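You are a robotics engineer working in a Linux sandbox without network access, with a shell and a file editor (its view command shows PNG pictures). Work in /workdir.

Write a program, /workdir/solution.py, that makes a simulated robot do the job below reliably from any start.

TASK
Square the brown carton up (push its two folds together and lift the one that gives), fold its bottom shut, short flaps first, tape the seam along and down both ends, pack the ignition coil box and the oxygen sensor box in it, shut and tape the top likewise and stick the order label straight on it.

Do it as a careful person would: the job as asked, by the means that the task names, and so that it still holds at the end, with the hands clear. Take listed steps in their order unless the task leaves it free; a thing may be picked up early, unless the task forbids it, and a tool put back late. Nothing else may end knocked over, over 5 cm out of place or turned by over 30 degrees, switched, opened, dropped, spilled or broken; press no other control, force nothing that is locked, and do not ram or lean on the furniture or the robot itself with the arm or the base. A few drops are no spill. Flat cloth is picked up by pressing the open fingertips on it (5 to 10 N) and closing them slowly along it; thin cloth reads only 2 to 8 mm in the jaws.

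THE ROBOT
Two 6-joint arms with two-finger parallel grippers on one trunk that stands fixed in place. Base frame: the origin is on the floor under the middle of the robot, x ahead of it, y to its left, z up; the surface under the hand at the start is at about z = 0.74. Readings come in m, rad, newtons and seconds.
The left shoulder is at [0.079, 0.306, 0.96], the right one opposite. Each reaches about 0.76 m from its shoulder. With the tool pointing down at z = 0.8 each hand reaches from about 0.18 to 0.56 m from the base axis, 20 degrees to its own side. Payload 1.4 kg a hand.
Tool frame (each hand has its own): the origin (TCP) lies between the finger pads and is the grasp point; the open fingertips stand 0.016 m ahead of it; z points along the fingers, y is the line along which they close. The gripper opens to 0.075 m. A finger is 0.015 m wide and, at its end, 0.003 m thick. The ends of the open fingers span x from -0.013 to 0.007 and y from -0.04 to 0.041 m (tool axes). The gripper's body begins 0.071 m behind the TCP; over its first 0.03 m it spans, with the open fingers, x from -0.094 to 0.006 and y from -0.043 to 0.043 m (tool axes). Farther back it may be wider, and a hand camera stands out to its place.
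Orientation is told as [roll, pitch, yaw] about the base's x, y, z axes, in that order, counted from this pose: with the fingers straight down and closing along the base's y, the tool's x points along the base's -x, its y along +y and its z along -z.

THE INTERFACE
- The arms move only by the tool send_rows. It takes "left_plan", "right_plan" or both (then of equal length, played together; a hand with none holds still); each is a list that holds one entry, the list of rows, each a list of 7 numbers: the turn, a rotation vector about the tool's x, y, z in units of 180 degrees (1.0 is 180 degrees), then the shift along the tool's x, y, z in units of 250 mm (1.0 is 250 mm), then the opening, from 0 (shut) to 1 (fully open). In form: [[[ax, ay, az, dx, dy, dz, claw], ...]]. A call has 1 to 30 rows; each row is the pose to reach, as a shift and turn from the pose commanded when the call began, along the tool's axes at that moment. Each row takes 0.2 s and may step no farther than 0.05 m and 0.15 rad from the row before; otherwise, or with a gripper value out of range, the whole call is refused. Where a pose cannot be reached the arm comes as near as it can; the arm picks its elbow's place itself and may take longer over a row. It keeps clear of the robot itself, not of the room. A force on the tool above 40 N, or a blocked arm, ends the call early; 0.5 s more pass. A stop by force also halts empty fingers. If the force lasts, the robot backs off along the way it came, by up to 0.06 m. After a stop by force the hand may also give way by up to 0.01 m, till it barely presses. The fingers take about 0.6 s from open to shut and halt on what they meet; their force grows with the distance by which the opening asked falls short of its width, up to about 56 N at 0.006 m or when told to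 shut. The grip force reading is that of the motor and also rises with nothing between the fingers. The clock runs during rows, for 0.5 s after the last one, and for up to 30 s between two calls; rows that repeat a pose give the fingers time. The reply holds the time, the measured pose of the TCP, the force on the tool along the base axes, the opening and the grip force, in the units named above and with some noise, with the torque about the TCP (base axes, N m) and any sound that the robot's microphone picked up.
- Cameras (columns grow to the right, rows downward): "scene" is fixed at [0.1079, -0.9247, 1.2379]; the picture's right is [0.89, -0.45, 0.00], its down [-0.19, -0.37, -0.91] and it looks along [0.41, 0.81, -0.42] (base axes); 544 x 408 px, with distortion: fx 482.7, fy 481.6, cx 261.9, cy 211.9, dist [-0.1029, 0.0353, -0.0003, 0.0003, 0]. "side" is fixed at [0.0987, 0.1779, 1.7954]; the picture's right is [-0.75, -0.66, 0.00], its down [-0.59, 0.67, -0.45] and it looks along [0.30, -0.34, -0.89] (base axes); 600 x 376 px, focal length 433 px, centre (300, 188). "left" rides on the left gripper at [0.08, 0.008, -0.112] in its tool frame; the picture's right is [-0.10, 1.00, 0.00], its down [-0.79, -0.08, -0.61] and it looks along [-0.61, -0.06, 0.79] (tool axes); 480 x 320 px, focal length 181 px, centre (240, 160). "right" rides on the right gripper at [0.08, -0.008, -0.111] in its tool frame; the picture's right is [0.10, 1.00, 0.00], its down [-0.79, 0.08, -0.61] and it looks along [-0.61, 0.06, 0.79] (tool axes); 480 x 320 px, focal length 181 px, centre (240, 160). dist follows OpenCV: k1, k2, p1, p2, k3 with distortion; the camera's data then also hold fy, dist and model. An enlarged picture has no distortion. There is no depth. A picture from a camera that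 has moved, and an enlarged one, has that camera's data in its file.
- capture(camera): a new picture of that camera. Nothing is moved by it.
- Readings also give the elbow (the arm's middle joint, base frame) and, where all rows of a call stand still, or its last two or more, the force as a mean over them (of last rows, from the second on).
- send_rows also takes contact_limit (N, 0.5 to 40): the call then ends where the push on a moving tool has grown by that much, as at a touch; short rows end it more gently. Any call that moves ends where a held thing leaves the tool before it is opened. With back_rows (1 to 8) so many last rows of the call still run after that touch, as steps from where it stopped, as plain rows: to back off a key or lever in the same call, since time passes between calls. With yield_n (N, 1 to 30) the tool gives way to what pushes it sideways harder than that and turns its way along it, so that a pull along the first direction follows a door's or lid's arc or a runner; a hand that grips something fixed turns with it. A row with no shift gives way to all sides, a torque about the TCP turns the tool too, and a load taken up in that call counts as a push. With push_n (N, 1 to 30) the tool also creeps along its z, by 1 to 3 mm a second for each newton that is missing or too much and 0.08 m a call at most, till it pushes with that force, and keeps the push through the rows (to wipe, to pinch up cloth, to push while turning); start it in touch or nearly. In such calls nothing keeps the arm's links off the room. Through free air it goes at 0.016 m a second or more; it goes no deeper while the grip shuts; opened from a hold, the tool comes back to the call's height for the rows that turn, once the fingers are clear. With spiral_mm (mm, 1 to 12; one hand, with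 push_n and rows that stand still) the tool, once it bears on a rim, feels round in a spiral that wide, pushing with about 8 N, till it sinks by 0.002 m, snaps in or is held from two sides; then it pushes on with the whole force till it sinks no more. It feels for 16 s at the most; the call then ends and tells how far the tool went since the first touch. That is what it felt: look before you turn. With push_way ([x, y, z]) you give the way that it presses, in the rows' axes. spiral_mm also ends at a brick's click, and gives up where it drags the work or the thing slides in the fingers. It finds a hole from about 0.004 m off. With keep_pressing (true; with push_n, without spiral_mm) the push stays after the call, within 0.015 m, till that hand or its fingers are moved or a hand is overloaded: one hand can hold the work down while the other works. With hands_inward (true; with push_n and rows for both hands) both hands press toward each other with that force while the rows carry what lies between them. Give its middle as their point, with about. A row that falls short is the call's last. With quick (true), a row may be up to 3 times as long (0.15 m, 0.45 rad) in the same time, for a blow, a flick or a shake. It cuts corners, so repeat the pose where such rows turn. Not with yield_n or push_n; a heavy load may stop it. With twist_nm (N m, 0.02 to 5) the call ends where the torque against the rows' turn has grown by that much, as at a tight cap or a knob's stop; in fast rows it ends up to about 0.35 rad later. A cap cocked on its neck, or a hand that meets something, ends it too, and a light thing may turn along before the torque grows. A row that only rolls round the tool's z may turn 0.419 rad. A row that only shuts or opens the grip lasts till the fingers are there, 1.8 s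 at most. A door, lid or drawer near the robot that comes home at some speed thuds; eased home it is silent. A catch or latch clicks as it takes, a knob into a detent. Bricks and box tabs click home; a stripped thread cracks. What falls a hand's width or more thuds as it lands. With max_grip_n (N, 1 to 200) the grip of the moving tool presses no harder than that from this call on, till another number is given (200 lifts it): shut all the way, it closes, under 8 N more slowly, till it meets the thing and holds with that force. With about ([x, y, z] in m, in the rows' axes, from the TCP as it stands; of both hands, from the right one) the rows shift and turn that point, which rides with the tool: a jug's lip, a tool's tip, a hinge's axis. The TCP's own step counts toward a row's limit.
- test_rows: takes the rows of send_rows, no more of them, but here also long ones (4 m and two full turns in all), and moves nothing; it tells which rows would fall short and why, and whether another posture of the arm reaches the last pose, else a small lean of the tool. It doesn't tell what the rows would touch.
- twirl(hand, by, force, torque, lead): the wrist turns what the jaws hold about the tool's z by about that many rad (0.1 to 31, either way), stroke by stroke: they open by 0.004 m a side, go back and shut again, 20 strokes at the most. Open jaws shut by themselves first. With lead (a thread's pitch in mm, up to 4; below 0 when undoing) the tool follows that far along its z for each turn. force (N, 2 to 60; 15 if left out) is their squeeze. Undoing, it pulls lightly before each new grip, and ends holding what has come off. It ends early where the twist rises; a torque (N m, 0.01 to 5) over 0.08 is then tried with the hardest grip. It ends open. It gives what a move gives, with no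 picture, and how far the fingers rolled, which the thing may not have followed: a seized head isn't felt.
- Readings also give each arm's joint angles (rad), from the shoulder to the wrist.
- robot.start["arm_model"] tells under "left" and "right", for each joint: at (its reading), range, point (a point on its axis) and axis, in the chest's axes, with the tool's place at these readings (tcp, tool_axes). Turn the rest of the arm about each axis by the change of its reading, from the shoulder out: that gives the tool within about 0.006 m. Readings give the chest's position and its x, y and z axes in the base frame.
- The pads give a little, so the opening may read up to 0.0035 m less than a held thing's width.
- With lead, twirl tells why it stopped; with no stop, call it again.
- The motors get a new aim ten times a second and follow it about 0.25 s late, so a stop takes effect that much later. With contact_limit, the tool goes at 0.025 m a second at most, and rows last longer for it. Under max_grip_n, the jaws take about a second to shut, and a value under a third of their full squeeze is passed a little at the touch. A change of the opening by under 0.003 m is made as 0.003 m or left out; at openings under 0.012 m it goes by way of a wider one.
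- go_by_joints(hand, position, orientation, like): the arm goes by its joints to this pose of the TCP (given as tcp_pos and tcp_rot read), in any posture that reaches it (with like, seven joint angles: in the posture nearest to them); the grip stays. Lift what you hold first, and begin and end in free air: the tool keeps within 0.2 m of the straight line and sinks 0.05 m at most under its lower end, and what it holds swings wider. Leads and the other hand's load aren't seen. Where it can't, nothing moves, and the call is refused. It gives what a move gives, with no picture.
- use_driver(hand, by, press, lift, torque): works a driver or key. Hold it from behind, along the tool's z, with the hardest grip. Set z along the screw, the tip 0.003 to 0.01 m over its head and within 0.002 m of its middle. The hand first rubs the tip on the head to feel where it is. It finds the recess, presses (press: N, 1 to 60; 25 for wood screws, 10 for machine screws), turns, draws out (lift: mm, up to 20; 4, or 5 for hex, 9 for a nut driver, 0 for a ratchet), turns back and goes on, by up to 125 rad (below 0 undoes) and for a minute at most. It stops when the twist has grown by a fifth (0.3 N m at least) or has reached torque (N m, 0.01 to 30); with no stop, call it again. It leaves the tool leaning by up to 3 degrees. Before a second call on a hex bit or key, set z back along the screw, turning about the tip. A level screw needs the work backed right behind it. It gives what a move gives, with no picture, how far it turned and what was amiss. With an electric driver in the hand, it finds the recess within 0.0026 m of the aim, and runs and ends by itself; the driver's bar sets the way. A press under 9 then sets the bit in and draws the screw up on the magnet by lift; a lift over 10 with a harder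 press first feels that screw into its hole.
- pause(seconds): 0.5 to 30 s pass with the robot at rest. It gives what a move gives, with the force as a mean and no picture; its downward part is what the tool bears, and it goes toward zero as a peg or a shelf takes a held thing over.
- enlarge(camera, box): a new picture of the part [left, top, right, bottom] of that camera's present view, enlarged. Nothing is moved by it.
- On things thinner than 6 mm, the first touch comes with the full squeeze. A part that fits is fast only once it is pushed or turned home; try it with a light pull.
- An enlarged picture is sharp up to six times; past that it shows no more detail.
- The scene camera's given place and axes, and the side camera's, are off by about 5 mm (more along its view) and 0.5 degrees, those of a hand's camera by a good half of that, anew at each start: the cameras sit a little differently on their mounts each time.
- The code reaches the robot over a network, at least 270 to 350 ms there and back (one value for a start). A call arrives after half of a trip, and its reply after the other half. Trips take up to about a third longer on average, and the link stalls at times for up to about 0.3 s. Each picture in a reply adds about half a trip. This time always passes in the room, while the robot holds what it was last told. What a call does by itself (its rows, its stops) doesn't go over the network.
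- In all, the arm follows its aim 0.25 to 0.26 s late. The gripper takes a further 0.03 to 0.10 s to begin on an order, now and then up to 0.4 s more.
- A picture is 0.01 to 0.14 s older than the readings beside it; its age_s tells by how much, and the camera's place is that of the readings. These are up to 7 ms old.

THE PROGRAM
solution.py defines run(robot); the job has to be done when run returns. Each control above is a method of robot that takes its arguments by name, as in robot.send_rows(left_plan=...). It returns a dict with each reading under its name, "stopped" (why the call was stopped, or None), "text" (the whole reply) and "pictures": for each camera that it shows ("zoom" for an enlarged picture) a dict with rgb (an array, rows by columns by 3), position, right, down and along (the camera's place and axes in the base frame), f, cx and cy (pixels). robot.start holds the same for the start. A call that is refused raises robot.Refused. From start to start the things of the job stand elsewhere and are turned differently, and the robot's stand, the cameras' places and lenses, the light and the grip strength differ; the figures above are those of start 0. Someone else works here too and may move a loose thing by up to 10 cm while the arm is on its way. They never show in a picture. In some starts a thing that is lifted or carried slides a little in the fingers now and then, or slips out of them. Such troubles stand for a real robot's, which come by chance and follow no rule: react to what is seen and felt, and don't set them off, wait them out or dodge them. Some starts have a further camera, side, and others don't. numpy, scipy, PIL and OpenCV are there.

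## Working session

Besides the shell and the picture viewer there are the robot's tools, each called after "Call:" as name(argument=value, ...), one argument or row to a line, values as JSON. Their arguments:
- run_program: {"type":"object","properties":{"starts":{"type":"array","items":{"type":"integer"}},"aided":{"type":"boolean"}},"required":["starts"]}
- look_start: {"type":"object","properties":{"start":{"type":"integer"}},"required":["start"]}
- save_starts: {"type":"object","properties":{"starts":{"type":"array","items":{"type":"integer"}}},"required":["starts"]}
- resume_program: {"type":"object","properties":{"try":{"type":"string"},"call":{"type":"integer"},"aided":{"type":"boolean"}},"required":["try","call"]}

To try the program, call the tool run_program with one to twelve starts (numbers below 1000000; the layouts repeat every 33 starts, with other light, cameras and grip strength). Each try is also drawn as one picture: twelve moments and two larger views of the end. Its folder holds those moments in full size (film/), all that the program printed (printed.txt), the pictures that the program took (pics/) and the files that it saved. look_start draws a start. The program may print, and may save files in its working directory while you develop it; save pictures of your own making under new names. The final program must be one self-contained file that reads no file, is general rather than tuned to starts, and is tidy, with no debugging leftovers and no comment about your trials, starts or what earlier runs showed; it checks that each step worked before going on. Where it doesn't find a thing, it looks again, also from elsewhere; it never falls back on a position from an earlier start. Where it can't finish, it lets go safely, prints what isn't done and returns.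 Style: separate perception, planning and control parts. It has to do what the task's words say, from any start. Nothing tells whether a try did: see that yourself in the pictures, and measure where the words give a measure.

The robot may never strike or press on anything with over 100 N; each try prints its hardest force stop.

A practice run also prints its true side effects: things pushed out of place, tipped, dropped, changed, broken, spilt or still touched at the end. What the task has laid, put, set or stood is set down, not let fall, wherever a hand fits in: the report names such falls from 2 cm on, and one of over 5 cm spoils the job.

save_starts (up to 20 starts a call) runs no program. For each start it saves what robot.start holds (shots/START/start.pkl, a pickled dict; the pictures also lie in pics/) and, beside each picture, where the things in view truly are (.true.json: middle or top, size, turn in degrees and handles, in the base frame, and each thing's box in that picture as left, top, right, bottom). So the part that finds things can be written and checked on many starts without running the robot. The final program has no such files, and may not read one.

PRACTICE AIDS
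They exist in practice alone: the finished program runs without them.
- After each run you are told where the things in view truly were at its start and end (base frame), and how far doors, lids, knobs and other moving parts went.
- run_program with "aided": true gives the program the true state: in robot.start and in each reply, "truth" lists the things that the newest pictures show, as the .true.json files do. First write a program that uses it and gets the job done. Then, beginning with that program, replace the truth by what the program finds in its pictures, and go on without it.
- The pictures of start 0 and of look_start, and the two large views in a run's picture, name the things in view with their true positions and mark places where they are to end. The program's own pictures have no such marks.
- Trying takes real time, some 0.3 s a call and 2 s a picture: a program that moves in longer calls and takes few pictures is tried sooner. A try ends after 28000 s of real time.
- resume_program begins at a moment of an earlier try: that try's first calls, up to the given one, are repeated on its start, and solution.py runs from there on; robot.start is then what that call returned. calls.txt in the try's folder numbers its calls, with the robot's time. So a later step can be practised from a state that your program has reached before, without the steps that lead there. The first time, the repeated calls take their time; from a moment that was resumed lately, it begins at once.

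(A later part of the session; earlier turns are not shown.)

```bash
cd /workdir && wc -l src/*.py && cat src/f_job.py
```

```text
   176 src/a_geom.py
   345 src/b_things.py
   479 src/c_vision.py
   232 src/d_plan.py
   245 src/d_strokes.py
   150 src/e_control.py
   597 src/f_job.py
  2224 total


class Job:
    """The steps of the job; each looks first, acts, and checks what came of it."""

    def __init__(self, robot):
        calibration = Calibration()
        self.rig = Rig(robot, calibration)
        self.eyes = Eyes(robot, self.rig.hands, calibration)
        self.left, self.right = self.rig.hands
        self.carton, self.gun, self.feeder, self.leaflet = Carton(), Gun(), Feeder(), Leaflet()
        self.items = [Item('ignition coil box', (0.15, 0.052, 0.045), 'blue', 2.5), Item('oxygen sensor box', (0.11, 0.045, 0.04), 'green', 1.2)]
        self.label = None
        self.on_table, self.patience = [], 24
        self.edge, self.flat_spot, self.spot = None, None, vec(0.42, -0.14)

    def steps(self):
        def closing(end):
            return [('fold the right %s flap' % end, self.fold_short, RIGHT), ('fold the left %s flap' % end, self.fold_short, LEFT),
                    ('fold the front %s flap' % end, self.fold_long, FRONT), ('fold the back %s flap' % end, self.fold_long, BACK),
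                    ('tape the ' + end, self.tape)]
        return [('find the things', self.survey), ('lay the gun ready', self.park_gun), ('make room', self.make_room),
                ('draw the carton near', self.slide_carton), ('square the carton up', self.square_up),
                ('stand it on end', self.stand_up, Carton.BOTTOM_UP), *closing('bottom'),
                ('lay the carton down', self.lay_down), ('stand it upright', self.stand_up, Carton.UPRIGHT),
                ('pack the first box', self.pack), ('pack the second box', self.pack),
                *closing('top'), ('lay the label on', self.lay_label), ('press the label down', self.press_label),
                ('put the gun back', self.return_gun)]

    def blocks(self, *without):
        return [block for thing in self.on_table if thing not in (*without, self.left.load, self.right.load) for block in thing.blocks()]

    def go(self, hand, *aims, step=0.008, within=1.0, **options):
        self.make_way(hand, aims)
        self.rig.move({hand: aims}, step, **options)
        if gap(hand.pose, hand.aim.T)[0] > within:
            raise Setback('something holds the %s hand back' % hand.side)

    def travel(self, hand, aim):
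        self.make_way(hand, [aim])
        self.rig.travel(hand, aim, self.blocks())

    def make_way(self, hand, aims):
        other = self.rig.other(hand)
        if other.idle and arms_gap((hand, aims), (other, [other.aim])) < 0.05:
            self.watch(other, aims)

    def watch(self, hand, other_aims=()):
        """Takes the hand out of the other's way, to where its camera sees the carton."""
        other = self.rig.other(hand)
        for aim in lookouts(hand, vec(*self.spot, TABLE + 0.1)):
            if arms_gap((hand, [aim]), (other, [other.aim, *other_aims])) > 0.08:
                break
        if max(gap(aim.T, hand.aim.T)) > 0.05:
            self.rig.travel(hand, aim, self.blocks())
        hand.idle = True

    def see(self, thing, *spread):
        pictures = self.eyes.pictures(thing, self.blocks(thing) if thing in self.on_table else [])
        if not self.eyes.locate(thing, thing.spread(*spread), pictures):
            raise Setback('the %s is not to be seen' % thing.name)
        return pictures

    def confirm(self, thing, *spread):
        """A last look at a thing for which a hand stands ready."""
        before = thing.frame
        self.see(thing, *spread)
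        if not near(before, thing.frame, 0.03, 14):
            raise Setback('the %s has moved' % thing.name)

    def line_up(self, hand, stroke, thing, *spread):
        """Goes to where stroke() begins, and plans it anew after a last look at the thing."""
        self.travel(hand, stroke()[0])
        self.confirm(thing, *spread)
        aims = stroke()
        if not near(aims[0].T, hand.aim.T, 0.06, 25):
            self.travel(hand, aims[0])
        return aims

    def check_grasp(self, hand, thing, *spread):
        """Sees the hand's load beside the thing, and notes how it now sits in the jaws."""
        held, before = Held(hand), hand.grasp
        pictures = [self.eyes.picture(camera, self.blocks(thing)) for camera in self.eyes.first]
        if not self.eyes.match([thing, held], [thing.spread(*spread)], pictures):
            raise Setback('the %s is not to be seen beside the %s' % (held.name, thing.name))
        hand.grasp = held.seat
        if not near(before, hand.grasp, 0.012, 8):
            raise Setback('the %s has slid in the jaws' % held.name)

    def look_round(self, things):
        """Looks over the table from ever more sides until these things are found."""
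        def found(thing):
            if thing is self.carton and thing.former:
                return self.eyes.settle_stance(thing, pictures)
            return thing in self.on_table and self.eyes.follow(thing, thing.spread(0.01, 0.08, *thing.play), pictures) or self.eyes.find(thing, pictures)
        pictures = []
        for count, views in enumerate(VIEWS):
            for hand, eye, target in zip(self.rig.hands, views[::2], views[1::2]):
                self.rig.travel(hand, viewpoint(hand, vec(*eye, 1.18), vec(*target, TABLE)), self.blocks() + [Block(np.eye(4), (0, -1, 0), (1, 1, 0.85))])
                hand.idle = True
            pictures = pictures[-4:] + [self.eyes.picture(camera) for camera in self.eyes.first]
            things = [thing for thing in things if not (count and found(thing))]
            if not things:
                return pictures
        raise Setback('the %s is not to be seen' % things[0].name)

    def let_go(self, hand):
        """Sets the hand's load down where it lay, or draws the hand back from what it touches."""
        if hand.load and hand.width > hand.load.width / 2 > hand.aim.width:
            self.go(hand, above(hand, hand.pose, max(0.05, min(0.15, 0.98 - hand.point()[2]))))
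            self.put(hand, hand.load.frame)
        elif hand.point()[2] < 1.02 and not hand.idle:
            hand.load = None
            self.go(hand, Aim(hand.pose))
            self.rig.grip(hand, min(OPEN, hand.width + 0.02))
            self.go(hand, above(hand, shifted(hand.aim.T, -0.06 * hand.aim.T[:3, 2]), 0.015))
        hand.load = None

    def recover(self):
        """Both hands let go and withdraw, and everything is looked for anew."""
        for _ in range(3):
            for action, hand in itertools.product((self.let_go, self.watch), self.rig.hands):
                with contextlib.suppress(Setback):
                    action(hand)
            if all(hand.idle and not hand.load for hand in self.rig.hands):
                with contextlib.suppress(Setback):
                    self.look_round([thing for thing in self.on_table if not (thing is self.feeder and self.label)])
                return True
        return False

    def attempt(self, name, step, *arguments):
        for _ in range(7):
            try:
                step(*arguments)
                return True
            except Setback as setback:
                print('Trying to %s: %s' % (name, setback))
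            self.patience -= 1
            if not self.recover() or self.patience < 0:
                break
        return False

    def survey(self):
        things = [self.carton, *self.items, self.feeder, self.gun, self.leaflet]
        for hand in self.rig.hands:
            self.rig.relax(hand)
        pictures = self.look_round(things)
        self.eyes.match(things, [thing.spread(0.005, 0.03) for thing in things], pictures)
        self.on_table, self.edge = things, table_edge(pictures, things)
        self.choose_spot()

    def choose_spot(self):
        """Where the carton is worked on: well on the table, and with room for the left hand beside the feeder."""
        def room(place):
            q = self.left.kin.ik(Squaring(place).left(0, out=0.015).T)[0]
            return min(0.01, clearance(self.left.kin, q, hand_balls(0), self.feeder.blocks(), floor=0)[0])
        depth = np.clip(0.1 - apply(inv(self.edge), (0, -0.15, TABLE))[0], 0.415, 0.445)
        self.spot = vec(depth, -0.14 - (depth - 0.415))
        self.flat_spot = max((flat_pose(min(depth, 0.43) - back, y, 0) for back in (0, 0.015) for y in (-0.2, -0.21, -0.22, -0.23)), key=room)

    def seize(self, hand, thing, grasp):
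        """Grips the thing where it is seen to lie from just above."""
        self.travel(hand, above(hand, thing.frame @ grasp, 0.09, width=OPEN))
        self.confirm(thing, 0.008, 0.06)
        T = thing.frame @ grasp
        self.go(hand, above(hand, T, 0.045), Aim(T, bears=0), step=0.015, within=0.016)
        self.rig.grip(hand, 0, thing.squeeze)
        if not 0.75 < hand.width / thing.width < 1.2:
            raise Setback('the %s is not in the jaws' % thing.name)
        thing.note_home()
        return T

    def take(self, hand, thing, grasp):
        T = self.seize(hand, thing, grasp)
        hand.load, hand.grasp = thing, grasp
        self.go(hand, above(hand, T, 0.008), above(hand, T, 0.03), step=0.012)

    def release(self, hand, width):
        self.rig.grip(hand, width)
        hand.load = None

    def put(self, hand, place):
        T, thing = place @ hand.grasp, hand.load
        self.travel(hand, above(hand, T, 0.03))
        self.go(hand, above(hand, T, 0.004), above(hand, T, -0.002, bears=0), within=0.025)
        thing.put(place)
        self.leave(hand, T)

    def leave(self, hand, T):
        self.release(hand, OPEN)
        self.go(hand, above(hand, backed_off(T), 0), above(hand, backed_off(T), 0.04), step=0.02)

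    def carry(self, thing, hands, places):
        """Takes the thing to one of the places(); where no hand can, it is first drawn nearer."""
        for _ in range(4):
            plan = plan_carry(thing, hands, places(), self.blocks(thing))
            if plan:
                hand, grasp, place = plan
                self.watch(self.rig.other(hand))
                self.take(hand, thing, grasp)
                self.put(hand, place)
                return self.confirm(thing, 0.008, 0.06)
            self.draw_near(thing, hands)
        raise Setback('no hand can carry the %s' % thing.name)

    def draw_near(self, thing, hands):
        """Drags the thing by one end, or slides it under a fingertip; a box that lies too far for that is hooked."""
        def sliding_stroke():
            return reachable(hand, (dragging(hand, thing.frame, shifted(thing.frame, shift), top, thing.weight) for top in thing.tops), 0.04, blocks)

        def hooking_stroke():
            return reachable(hand, (hooking(hand, thing, end, camera) for end in thing.ends for camera in (1, -1)), 0.04, blocks, 0)
        hands, blocks = sorted(hands, key=lambda hand: np.linalg.norm(thing.frame[:3, 3] - hand.kin.base)), self.blocks(thing)
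        hand, grasp, shift = plan_drag(thing, hands, blocks, self.edge) or (hands[0], None, None)
        hook = thing is not self.gun and np.linalg.norm(thing.state[:2] - hand.kin.base[:2]) > 0.47
        if grasp is None and not hook:
            shift = plan_slide(thing, hands, blocks, self.edge)
            if shift is None:
                raise Setback('the %s is hemmed in' % thing.name)
        self.watch(self.rig.other(hand))
        if grasp is not None:
            self.go(hand, Aim(shifted(self.seize(hand, thing, grasp), shift)))
            self.leave(hand, hand.aim.T)
        else:
            aims = self.line_up(hand, hooking_stroke if hook else sliding_stroke, thing, 0.008, 0.06)
            shift = (aims[-1].T[:3, 3] - aims[1].T[:3, 3]) / 2 if hook else shift
            thing.note_home()
            self.go(hand, *aims, step=0.01)
        thing.put(shifted(thing.frame, shift))
        self.travel(hand, overlook(hand, thing))
        self.see(thing, 0.015, 0.15)

    def gun_grasp(self):
        return grasp_at(Gun.HANDLE, 15)

    def gun_ready(self, place, room):
        T = place @ self.gun_grasp()
        return self.right.margin([Aim(shifted(T, Z * 0.04), 5 * Z)]) > room and can_grasp(self.right, T, self.blocks(self.gun))

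    def gun_places(self):
        """Places out of the carton's way, where the gun can be gripped with the camera toward its nose."""
        places = [np.r_[(x, y) - (rot(Z, rad(yaw)) @ Gun.ROLL)[:2], rad(yaw)]
                  for x in np.arange(0.42, 0.53, 0.02) for y in np.arange(-0.69, -0.58, 0.02) for yaw in (25, 35, 45)]
        places.sort(key=lambda p: np.linalg.norm((p - self.gun.state[:3]) * (1, 1, 0.1)))
        return (T for T in free_places(self.gun, places, self.blocks(self.gun), self.edge) if self.gun_ready(T, 0.15))

    def park_gun(self):
        self.carry(self.gun, [self.right], self.gun_places)

    def right_gun(self):
        """Rolls a fallen gun from upside down onto its edge, and from there so far that it settles on its plate."""
        def places(yaws=(60, -120)):
            spots = itertools.product((0.46, 0.42, 0.5), (-0.56, -0.6, -0.52), np.radians(yaws))
            return free_places(gun, spots, self.blocks(gun), self.edge)

        def rolled_places():
            turn = gun.rolled((gun.FLAT, (rad(-30), 0), gun.ON_NOSE)[gun.quarter_turns]) @ inv(gun.rolled(gun.state[3:]))
            return (place @ turn for place in places(range(0, -360, -15)))
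        gun, hands = self.gun, [self.right]
        for _ in range(5):
            if not gun.quarter_turns:
                return
            self.carry(gun, hands, rolled_places if plan_carry(gun, hands, rolled_places(), self.blocks(gun)) else places)
        raise Setback('the tape gun does not lie on its plate')

    def return_gun(self):
        home = self.gun.home[:3]
        inward = unit(self.right.kin.base[:2] - home[:2])
        places = [flat_pose(*home + (*inward * shift, rad(turn))) for shift, turn in ((0, 0), (0.015, 0), (0.015, -10), (0.025, -17), (0.035, -21))]
        self.right_gun()
        if not near(self.gun.frame, places[0], 0.03, 14):
            self.carry(self.gun, [self.right], lambda: places)
        self.watch(self.right)

    def work_place(self, stance):
        return flat_pose(self.spot[0], -0.215, rad(12)) if stance == Carton.UPRIGHT else flat_pose(*self.spot, rad(20))

    def places_near(self, item, blocks):
        places = np.array(list(itertools.product(np.arange(0.26, 0.65, 0.02), np.arange(-0.44, 0.4, 0.02), np.radians(range(-180, 180, 15)))))
        change = np.c_[places[:, :2] - item.state[:2], 0.05 * wrap(places[:, 2] - item.state[2])]
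        return free_places(item, places[np.argsort(np.linalg.norm(change, axis=1))], self.blocks(item) + blocks, self.edge)

    def make_room(self):
        """Moves the items out of the way of the carton and of the hand at its left fold."""
        zones = [Block(self.flat_spot, (-0.15, -0.3, 0), (0.15, 0.2, 0.1)), Block(self.flat_spot, (-0.1, 0, 0), (0.1, 0.27, 0.1))]
< truncated lines 295-319 >
...   angle, down = (2, 3) if carton.opening < 8 else (carton.opening, 0)
        if down:
            self.slide_carton()
        stroke = Squaring(carton.frame)
        self.travel(left, eased(left, stroke.left(0, out=0.015, up=0.09)))
        self.travel(right, eased(right, stroke.right(angle, 0, 0, out=0.015, up=0.09)))
        self.confirm(carton, 0.006, 0.03)
        stroke = Squaring(carton.frame)
        self.rig.move({left: [stroke.left(0, out=0.015, up=0.012), stroke.left(0, out=0.015), stroke.left(2), stroke.left(7)],
                       right: [stroke.right(angle, 0, 0, out=0.015, up=0.012), stroke.right(angle, 0, -down / 2, out=0.015),
                               stroke.right(angle, 2, -down / 2), stroke.right(angle, 7, -down)]}, max_grip_n=15)
        stroke.feel(left, right, angle)
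        self.rig.move({hand: [eased(hand, aim) for aim in aims] for hand, aims in zip(self.rig.hands, stroke.opening(angle))})
        self.go(left, stroke.left(0, 24, 0.025, 0.03), stroke.left(0, 24, 0.05, 0.09), stroke.left(0, 24, 0.14, 0.14), step=0.025)
        carton.state[3] = rad(82)
        self.watch(left)
        self.go(right, *stroke.overbending())
        self.watch(right)
        self.see(carton, 0.012, 0.08, 0.2)
        if carton.opening < 65:
            raise Setback('the carton has not opened')

    def slide_tube(self):
        """Slides the lying tube between two fingertips to where its flap can be taken."""
        carton, goal = self.carton, flat_pose(self.spot[0] + 0.012, self.flat_spot[1, 3], rad(3))
        for _ in range(3):
            if near(carton.frame, shifted(goal, 0.015 * Y), 0.045, 14):
                return
            for hand in self.rig.hands:
                self.travel(hand, sliding(hand, carton.frame, goal)[0])
            self.confirm(carton, 0.008, 0.06, 0.04)
            self.rig.move({hand: sliding(hand, carton.frame, goal) for hand in self.rig.hands})
            carton.put(goal)
            self.see(carton, 0.015, 0.1, 0.1)
        raise Setback('the carton does not follow the fingers')

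    def stand_up(self, stance):
        """Stands the lying carton on its far end."""
        def stroke():
            start = carton.frame
            crease = apply(inv(start), carton.crease(BACK)[:3, 3])
            vault = vaulting(start, crease, shifted(end, (0.015, -0.015, 0)), HEIGHT + (BOARD if stance == carton.UPRIGHT else FLAP))
            return onto_upper_flap(start, crease) + [eased(right, aim, 0.05 * Z) for aim in vault]
        right, carton, end = self.right, self.carton, self.work_place(stance)
        if carton.stance == stance:
            return
        self.square_up()
        self.slide_tube()
        self.watch(self.left)
        self.make_way(right, stroke())
        aims = self.line_up(right, stroke, carton, 0.008, 0.06, 0.04)
        self.go(right, *aims[1:4], step=0.02, within=0.02)
        self.go(right, aims[4], step=0.004, max_grip_n=200)
        self.grip_board(right)
        carton.expect(stance, end)
        self.go(right, *aims[5:], step=0.01)
        self.rig.grip(right, 0.035)
        self.go(right, above(right, right.aim.T, 0.06), step=0.015)
        self.see(carton, 0.015, 0.12, 0.2, (0.05, 0.05, 0.1, 0.05))
        carton.former = None

    def grip_board(self, hand):
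        self.rig.grip(hand, 0)
        if not 0.001 < hand.width < 0.007:
            raise Setback('the flap is not in the jaws')

    def see_flap(self, side):
        self.see(self.carton, 0.01, 0.08, 0.06, 0.04 + Carton.LOOSE * np.eye(4)[side])
        return self.carton.flaps[side]

    def fold_short(self, side):
        """Holds the flap bent well past flat, so that it springs back little."""
        right, carton = self.right, self.carton
        depth = 0.035 if carton.stance == carton.BOTTOM_UP else 0.031

        def stroke():
            return reachable(right, (ramping(right, carton.crease(side), depth, swivel) for swivel in (0, 6, -6, 12, -12, 18, -18)),
                             blocks=carton.part_blocks()[4:8:2])
        self.lead_carton(self.work_place(carton.stance))
        self.watch(self.left)
        aims = self.line_up(right, stroke, carton, 0.006, 0.04, 0.03, [0.04] * 4)
        self.go(right, *aims[:-4], rest=2)
        for _ in range(2):
            short = right.point()[2] - carton.crease(side)[2, 3] + depth
            if short > 0.005:
                self.go(right, right.aim.but(T=shifted(right.aim.T, -Z * 0.004)), step=0.002)
        self.rig.pause(25)
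        self.go(right, *aims[-4:], step=0.012)
        carton.state[3], carton.state[4 + side] = rad(88), rad(77)
        if self.see_flap(side) < 52:
            raise Setback('the flap has sprung back')

    def take_flap(self, strokes):
        """The left jaws take a long flap; strokes(pitch) gives the choices. Gives what remains of the stroke."""
        def stroke():
            return reachable(self.left, (s for pitch in range(5, 33, 3) for s in strokes(pitch)), 0.05, self.blocks(self.carton))
        aims = self.line_up(self.left, stroke, self.carton, 0.006, 0.04, 0.03, [0.04] * 4)
        self.go(self.left, *aims[:2], step=0.015, within=0.015)
        self.grip_board(self.left)
        return aims[2:]

    def leave_flap(self, aims):
        self.go(self.left, *aims[:-1])
        self.rig.grip(self.left, 0.022)
        self.go(self.left, aims[-1], step=0.015)

    def lead_carton(self, place, shift=0.04, turn=12):
        """Leads the carton to the place by a long flap, unless it is about there."""
        carton = self.carton
        for _ in range(3):
            if near(carton.frame, place, shift, turn):
                return
            self.watch(self.right)
            self.leave_flap(self.take_flap(lambda pitch: [leading(carton.crease(side), carton.flaps[side], pitch, place @ inv(carton.frame))
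                                                          for side in (BACK, FRONT)]))
            carton.put(place)
            self.see(carton, 0.01, 0.08, 0.06, [0.05] * 4)
        raise Setback('the carton does not follow the hand')

    def fold_long(self, side):
        """While the first long flap passes over the short ones, the right hand holds them down."""
        left, right, carton = self.left, self.right, self.carton
        self.lead_carton(self.work_place(carton.stance))
        if side == FRONT:
            self.travel(right, bridging(carton.top, 0.1))
        aims = self.take_flap(lambda pitch: [rolling_over(carton.crease(side), carton.flaps[side], pitch)])
        if side == FRONT:
            self.go(right, bridging(carton.top, 0.025), bridging(carton.top, -0.002, 2))
            self.go(left, *aims[:2], within=0.015)
            self.go(right, bridging(carton.top, 0.11), step=0.015)
            self.watch(right)
        self.go(left, *aims[1:4], within=0.015)
        self.go(left, *aims[4:-2])
        self.rig.pause(10)
        self.leave_flap(aims[-2:])
        carton.state[[3, 4 + RIGHT, 4 + LEFT, 4 + side]] = np.radians((89, 87, 87, 44))
        if self.see_flap(side) < 35:
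            raise Setback('the flap has sprung back')

    def tape(self):
        left, right, carton = self.left, self.right, self.carton
        ajar = carton.flaps[BACK] < 65
        self.right_gun()
        if not self.gun_ready(self.gun.frame, 0.03):
            self.park_gun()
        if ajar:
            self.lead_carton(flat_pose(self.spot[0], -0.105, rad(52)), 0.018, 4)
        self.travel(left, eased(left, straddling(carton.top, 0.1)))
        self.take(right, self.gun, self.gun_grasp())
        self.travel(right, Taping(carton.top, right.grasp).onto_first_end()[0])
        self.check_grasp(right, carton, 0.006, 0.04, 0.01, [0.05] * 4)
        top, gun = carton.top, Taping(carton.top, right.grasp)
        self.go(left, *shutting(top, ajar), within=0.02)
        carton.state[3:] = math.pi / 2
        self.go(right, *gun.onto_first_end())
        gun.feel(right, Y)
        self.go(right, *gun.onto_top())
        gun.feel(right, Z)
        self.go(right, *gun.to_middle(), within=0.025)
        self.go(left, *stepping_aside(top), step=0.015)
        self.go(right, *gun.to_corner())
        gun.feel(right, Z)
        self.go(right, *gun.round_corner(), within=0.02)
        self.go(left, steadying(top, 0.002, 18, 2))
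        self.go(right, *gun.onto_second_end())
        gun.feel(right, Y)
        self.go(right, *gun.cutting())
        self.go(left, steadying(top, 0.002, 18))
        self.go(right, *gun.leaving(), step=0.012)
        self.go(left, steadying(top, 0.002), steadying(top, 0.05), eased(left, steadying(top @ pose(np.eye(3), (0.03, 0.12, 0)), 0.06)), step=0.015)
        self.put(right, next(self.gun_places(), self.gun.frame))
        self.check_tape()
        carton.taped = True

    def check_tape(self):
        top = self.carton.top
        self.watch(self.left)
        self.travel(self.right, viewpoint(self.right, apply(top, (-0.2, -0.28, 0.07)), apply(top, (-0.03, -0.2, -0.15))))
        contrast = tape_contrast(self.carton, self.see(self.carton, 0.01, 0.06))
        if (contrast < 0.12).any():
            raise Setback('a stretch of the seam is bare')

    def turn_carton(self):
        carton = self.carton
        if carton.state[2] < rad(22):
            return
        for hand in self.rig.hands:
            self.travel(hand, turning(hand, carton.top, 0.03, 0.08))
        self.confirm(carton, 0.01, 0.06)
        tops = [carton.top @ pose(rot(Z, turn), 0) for turn in np.linspace(0, rad(14) - carton.state[2], 7)]
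        self.rig.move({hand: [turning(hand, tops[0], 0.025), *[turning(hand, top, push=1) for top in tops],
                              turning(hand, tops[-1], 0.03), turning(hand, tops[-1], 0.06, 0.05)] for hand in self.rig.hands})
        carton.put(tops[-1])

    def lay_down(self):
        """Lifts the carton between two fingertips, about which it swings onto its side."""
        def pinch(F, *rows, step=0.008):
            self.rig.move({hand: [pinching(hand, F, *row) for row in rows] for hand in self.rig.hands}, step)
        carton = self.carton
        if carton.stance != carton.BOTTOM_UP:
            return
        self.turn_carton()
        for hand in self.rig.hands:
            self.travel(hand, pinching(hand, carton.frame, -0.045, 0.16, 0.05))
        self.confirm(carton, 0.012, 0.1)
        start, end = carton.frame, flat_pose(self.spot[0], -0.125, rad(6))
        pinch(start, (-0.045, 0.12, 0.02), step=0.015)
        carton.expect(carton.ON_SIDE, end @ pose(np.eye(3), -Y * WIDTH / 2))
        pinch(start, (-0.045, 0.12, 0, 2), (-0.045, 0.12, 0, 8), (-0.02, 0.145, 0, 8), (0, 0.165, 0, 8), (0.02, 0.176, 0, 8), step=0.006)
        pinch(end, (0, 0.176, 0, 8), (0, 0.122, 0, 8), (0, 0.122), (0, 0.122, 0.025))
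        pinch(end, (0, 0.2, 0.07), step=0.02)
        self.see(carton, 0.015, 0.1)
        carton.former = None

    def pack(self):
        right, carton = self.right, self.carton
        items = [item for item in self.items if item in self.on_table]
        item = min(items, key=lambda i: np.linalg.norm(i.frame[:3, 3] - right.kin.base))
        grasps = [grasp_at(item.handle, Item.LEAN, turned) for turned in (False, True)]

        def ways(place, spare=0.0):
            return [g for g in grasps if right.kin.ik(shifted(place @ g, Z * 0.02))[1] > spare and can_grasp(right, place @ g, self.blocks(item))]

        def stroke():
            ends = sorted((1, -1), key=lambda end: -end * right.aim.T[:3, 0] @ carton.frame[:3, 1])
            return reachable(right, (packing(right, item, carton.frame, len(items) == 2, end) for end in ends), blocks=carton.part_blocks())
        if not ways(item.frame, 0.1):
            self.carry(item, self.rig.hands, lambda: (T for T in self.places_near(item, []) if ways(T, 0.2)))
        self.watch(self.left)
        self.take(right, item, max(ways(item.frame), key=lambda g: right.kin.ik(item.frame @ g)[1]))
        down = self.line_up(right, stroke, carton, 0.006, 0.04, 0, [0.04] * 4)
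        self.go(right, *down[:3], within=0.02)
        self.go(right, *down[3:], rest=2, within=0.025)
        self.release(right, item.width + 0.009)
        self.on_table.remove(item)
        self.go(right, *down[-2::-1], step=0.012)
        if area_inside(item, carton, self.see(carton, 0.008, 0.06, 0, [0.04] * 4)) < 0.3:
            self.on_table.append(item)
            raise Setback('the %s is not in the carton' % item.name)

    def label_place(self):
        return self.carton.top @ pose(rot(Z, -math.pi / 2), (-0.038, 0, BOARD / 2))

    def take_label(self):
        """Gives the way in which the left jaws hold it."""
        left, feeder = self.left, self.feeder

        def source():
            return shifted(feeder.frame, Z * Feeder.HEIGHT)
        strokes = (lifting_label(source(), grasp) + laying_label(self.label_place(), grasp) for grasp in label_grasps())
        grasp = inv(source()) @ reachable(left, strokes, blocks=self.blocks())[2].T
        aims = self.line_up(left, lambda: lifting_label(source(), grasp), feeder, 0.006, 0.04)
        self.go(left, *aims[:3], within=0.012)
        self.rig.grip(left, 0)
        self.go(left, *aims[3:], step=0.012)
        return grasp

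    def lay_label(self):
        """The left hand lays the label on till it lies straight, and lets go once the right hand has pressed its far end down."""
        left, right = self.left, self.right
        self.watch(right)
        if self.label and self.eyes.follow(self.label, self.label.spread(0.02, 0.2), self.eyes.pictures(self.label, [])):
            return
        grasp, label = self.take_label(), Label()
        self.label, place = label, self.label_place()
        self.travel(left, laying_label(place, grasp)[0])
        for tries_left in (2, 1, 0):
            self.go(left, *laying_label(place, grasp)[1:3], step=0.006)
            self.travel(right, dabbing(right, self.label_place(), 0.085, 0.05))
            label.put(self.label_place())
            label.rise = rad(8)
            self.see(label, 0.01, 0.1)
            if near(label.frame, self.label_place(), 0.01, 2.5) or not tries_left:
                break
            self.go(left, *laying_label(place, grasp)[1::-1])
            place = self.label_place() @ inv(label.frame) @ place
        self.go(right, *[dabbing(right, label.frame, 0.035, *row) for row in ((0.025, 0), (0.002, 0), (0.002, 10))])
        self.go(left, *laying_label(place, grasp)[3:], step=0.006)
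        self.watch(left)

    def press_label(self):
        right, label = self.right, self.label
        label.rise = 0
        if right.idle:
            self.travel(right, dabbing(right, label.frame, 0.04, 0.05))
        self.go(right, *[dabbing(right, label.frame, along, *row) for along in (0.04, 0.02, 0, -0.02, -0.04)
                         for row in ((0.015, 0), (0.002, 0), (0.002, 9), (0.002, 0), (0.015, 0))], dabbing(right, label.frame, 0.06, 0.08))
        self.see(label, 0.008, 0.05)
```

```bash
cd /workdir && cat src/e_control.py
```

```text
class Hand:
    """One arm: its readings, its last order, and the order that an aim calls for."""
    STIFFNESS = vec(80, 80, 80, 10, 10, 10)
    FRICTION = np.radians((0.16, 0.48, 0.4, 0.34, 0.32, 0.2))

    def __init__(self, side, start, calibration):
        self.side, self.calibration = side, calibration
        self.kin = Kinematics(start['arm_model'][side], vec(*start['chest position']))
        self.load, self.grasp, self.idle = None, None, True
        self.trim, self.lag = np.zeros(6), np.zeros(6)
        self.read(start)
        self.ordered = self.wanted = self.q
        self.aim = Aim(self.pose, width=self.width)

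    def read(self, reply):
        self.q = self.kin.ik(pose(from_rpy(reply[self.side + '_tcp_rot']), reply[self.side + '_tcp_pos']))[0]
        self.width = reply[self.side + '_gripper_width']

    @property
    def torque(self):
        """What bends the joints: the arm's weight, and whatever holds the motors back from their order."""
        return self.kin.weight(self.q) - self.STIFFNESS * (self.ordered - self.trim - self.lag - self.q)

    @property
    def pose(self):
        true = self.q + self.calibration.joint_errors(self.side, self.torque)
        return shifted(self.kin.fk(true), self.calibration.base_error(self.side))

    def point(self, at=TIP):
        return apply(self.pose, at)

    def balls(self):
        balls = hand_balls(max(self.width, self.aim.width))
        return np.vstack([balls, moved_balls(inv(self.grasp), self.load.balls)]) if self.load else balls

    def posture(self, aim):
        """The readings that go with an aim, the order that brings them about, and its distances from the limits."""
        T = shifted(aim.T, -self.calibration.base_error(self.side))
        q = self.kin.ik(T)[0]
        wrench = aim.wrench
        if self.load:
            wrench = wrench + Aim(aim.T, Z * self.load.weight * aim.bears, apply(inv(self.grasp), self.load.middle)).wrench
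        effort = wrench @ self.kin.jacobian(q)
        reading = q - self.calibration.joint_errors(self.side, self.kin.weight(q) - effort)
        order = reading + effort / self.STIFFNESS + self.trim
        return reading, order, np.minimum(self.kin.margins(order), self.kin.margins(q) + 0.1) - 10 * gap(self.kin.fk(q), T)[0]

    def margin(self, aims):
        return min(self.posture(aim)[2].min() for aim in aims)


class Rig:
    """Turns aims into rows."""

    def __init__(self, robot, calibration):
        self.robot = robot
        self.hands = self.left, self.right = [Hand(side, robot.start, calibration) for side in ('left', 'right')]

    def read(self, reply):
        for hand in self.hands:
            hand.read(reply)
        return reply

    def other(self, hand):
        return self.left if hand is self.right else self.right

    def pause(self, seconds):
        self.read(self.robot.pause(seconds=seconds))

    def relax(self, hand):
        """Orders the arm to where it is, so that its order is known."""
        T = hand.kin.fk(hand.q)
        hand.ordered = hand.wanted = hand.q
        hand.lag = np.zeros(6)
        hand.aim = Aim(hand.pose, width=hand.aim.width, bears=0)
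        with contextlib.suppress(self.robot.Refused):
            self.read(self.robot.go_by_joints(hand=hand.side, position=T[:3, 3].tolist(), orientation=to_rpy(T[:3, :3]).tolist(),
                                              like=np.insert(hand.q, 2, 0).tolist()))

    def send(self, orders, **options):
        """orders: for each hand, up to 30 rows of six joint angles and the opening."""
        plans = {}
        for hand, rows in orders.items():
            steps = [inv(hand.kin.fk(hand.ordered)) @ hand.kin.fk(row[:6]) for row in rows]
            plans[hand.side + '_plan'] = [[np.r_[rotvec(D[:3, :3]) / math.pi, D[:3, 3] / 0.25, np.clip(row[6] / OPEN, 0, 1)].tolist()
                                           for D, row in zip(steps, rows)]]
        try:
            reply = self.read(self.robot.send_rows(**plans, **options))
        except self.robot.Refused as refusal:
            reply = {'stopped': str(refusal)}
        for hand, rows in orders.items():
            hand.ordered, hand.aim.width = rows[-1, :6], rows[-1, 6]
        if reply['stopped'] or 'approached as far as' in reply['text']:
            short = not all(near(hand.kin.fk(hand.q), hand.kin.fk(hand.ordered), 0.03, 10) for hand in orders)
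            for hand in orders:
                self.relax(hand)
            if reply['stopped'] or short:
                raise Setback(reply['stopped'] or 'an arm fell short of its aim')

    def play(self, plans, **options):
        """plans: for each hand, equally many aims; rows are put in between where the steps are too long."""
        orders, sizes = {}, []
        for hand, aims in plans.items():
            rows, hand.idle = [np.r_[hand.ordered, hand.aim.width]], False
            for aim in aims:
                wanted, order, margins = hand.posture(aim)
                if margins.min() < -0.2:
                    raise Setback('a pose is out of the %s hand\'s reach' % hand.side)
                hand.lag, hand.wanted = np.clip(hand.lag + 2 * (wanted - hand.wanted), -hand.FRICTION, hand.FRICTION), wanted
                rows.append(np.r_[np.clip(order + hand.lag, *(hand.kin.range + (0.01, -0.01)).T), aim.width])
            poses = [hand.kin.fk(row[:6]) for row in rows]
            sizes.append([max(np.divide(gap(A, B), (0.047, 0.14))) for A, B in zip(poses, poses[1:])])
            orders[hand] = np.array(rows)
        ticks = np.r_[0, np.cumsum(np.floor(np.max(sizes, 0)) + 1)]
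        for part in np.array_split(np.arange(ticks[-1]) + 1, math.ceil(ticks[-1] / 30)):
            self.send({hand: np.column_stack([np.interp(part, ticks, c) for c in rows.T]) for hand, rows in orders.items()}, **options)
        for hand, aims in plans.items():
            hand.aim = aims[-1]

    def move(self, goals, step=0.008, rest=0, **options):
        """goals: for each hand, equally many aims that the hands pass together, at about step metres a row."""
        plans = {hand: [hand.aim] for hand in goals}
        for aims in zip(*goals.values()):
            count = 1
            for hand, aim in zip(goals, aims):
                last = plans[hand][-1]
                shift, turn = gap(*(hand.kin.fk(hand.posture(a)[1]) for a in (last, aim)))
                count = max(count, round(shift / step), round(turn / (0.05 + 2.5 * step)))
            for hand, aim in zip(goals, aims):
                plans[hand] += [plans[hand][-1].towards(aim, (k + 1) / count) for k in range(count)]
        self.play({hand: plan[1:] + plan[-1:] * rest for hand, plan in plans.items()}, **options)

    def grip(self, hand, width, squeeze=200):
        aim = hand.aim.towards(hand.aim, 1)
        aim.width = width
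        self.play({hand: [aim] * (4 if squeeze == 200 else 8)}, max_grip_n=squeeze)

    def travel(self, hand, goal, blocks):
        """Goes round the blocks and the other arm to a goal in free air, and notes there how the arm sags."""
        if goal.width is not None and not hand.load:
            hand.aim.width = goal.width
        goal = goal.but(width=hand.aim.width)
        other = self.other(hand)
        kin, balls, still = hand.kin, hand.balls(), arm_balls(other.kin, other.kin.ik(other.pose)[0][None], other.balls())
        way = route(kin, kin.ik(hand.aim.T)[0], kin.ik(goal.T)[0], lambda Q: clearance(kin, Q, balls, blocks, still))
        aims = [Aim(kin.fk(q), width=hand.aim.width) for q in paced(kin, way)]
        self.play({hand: aims + [goal] * 2})
        hand.trim = np.clip(hand.trim + np.clip(hand.wanted - hand.q, -0.02, 0.02), -0.04, 0.04)
```

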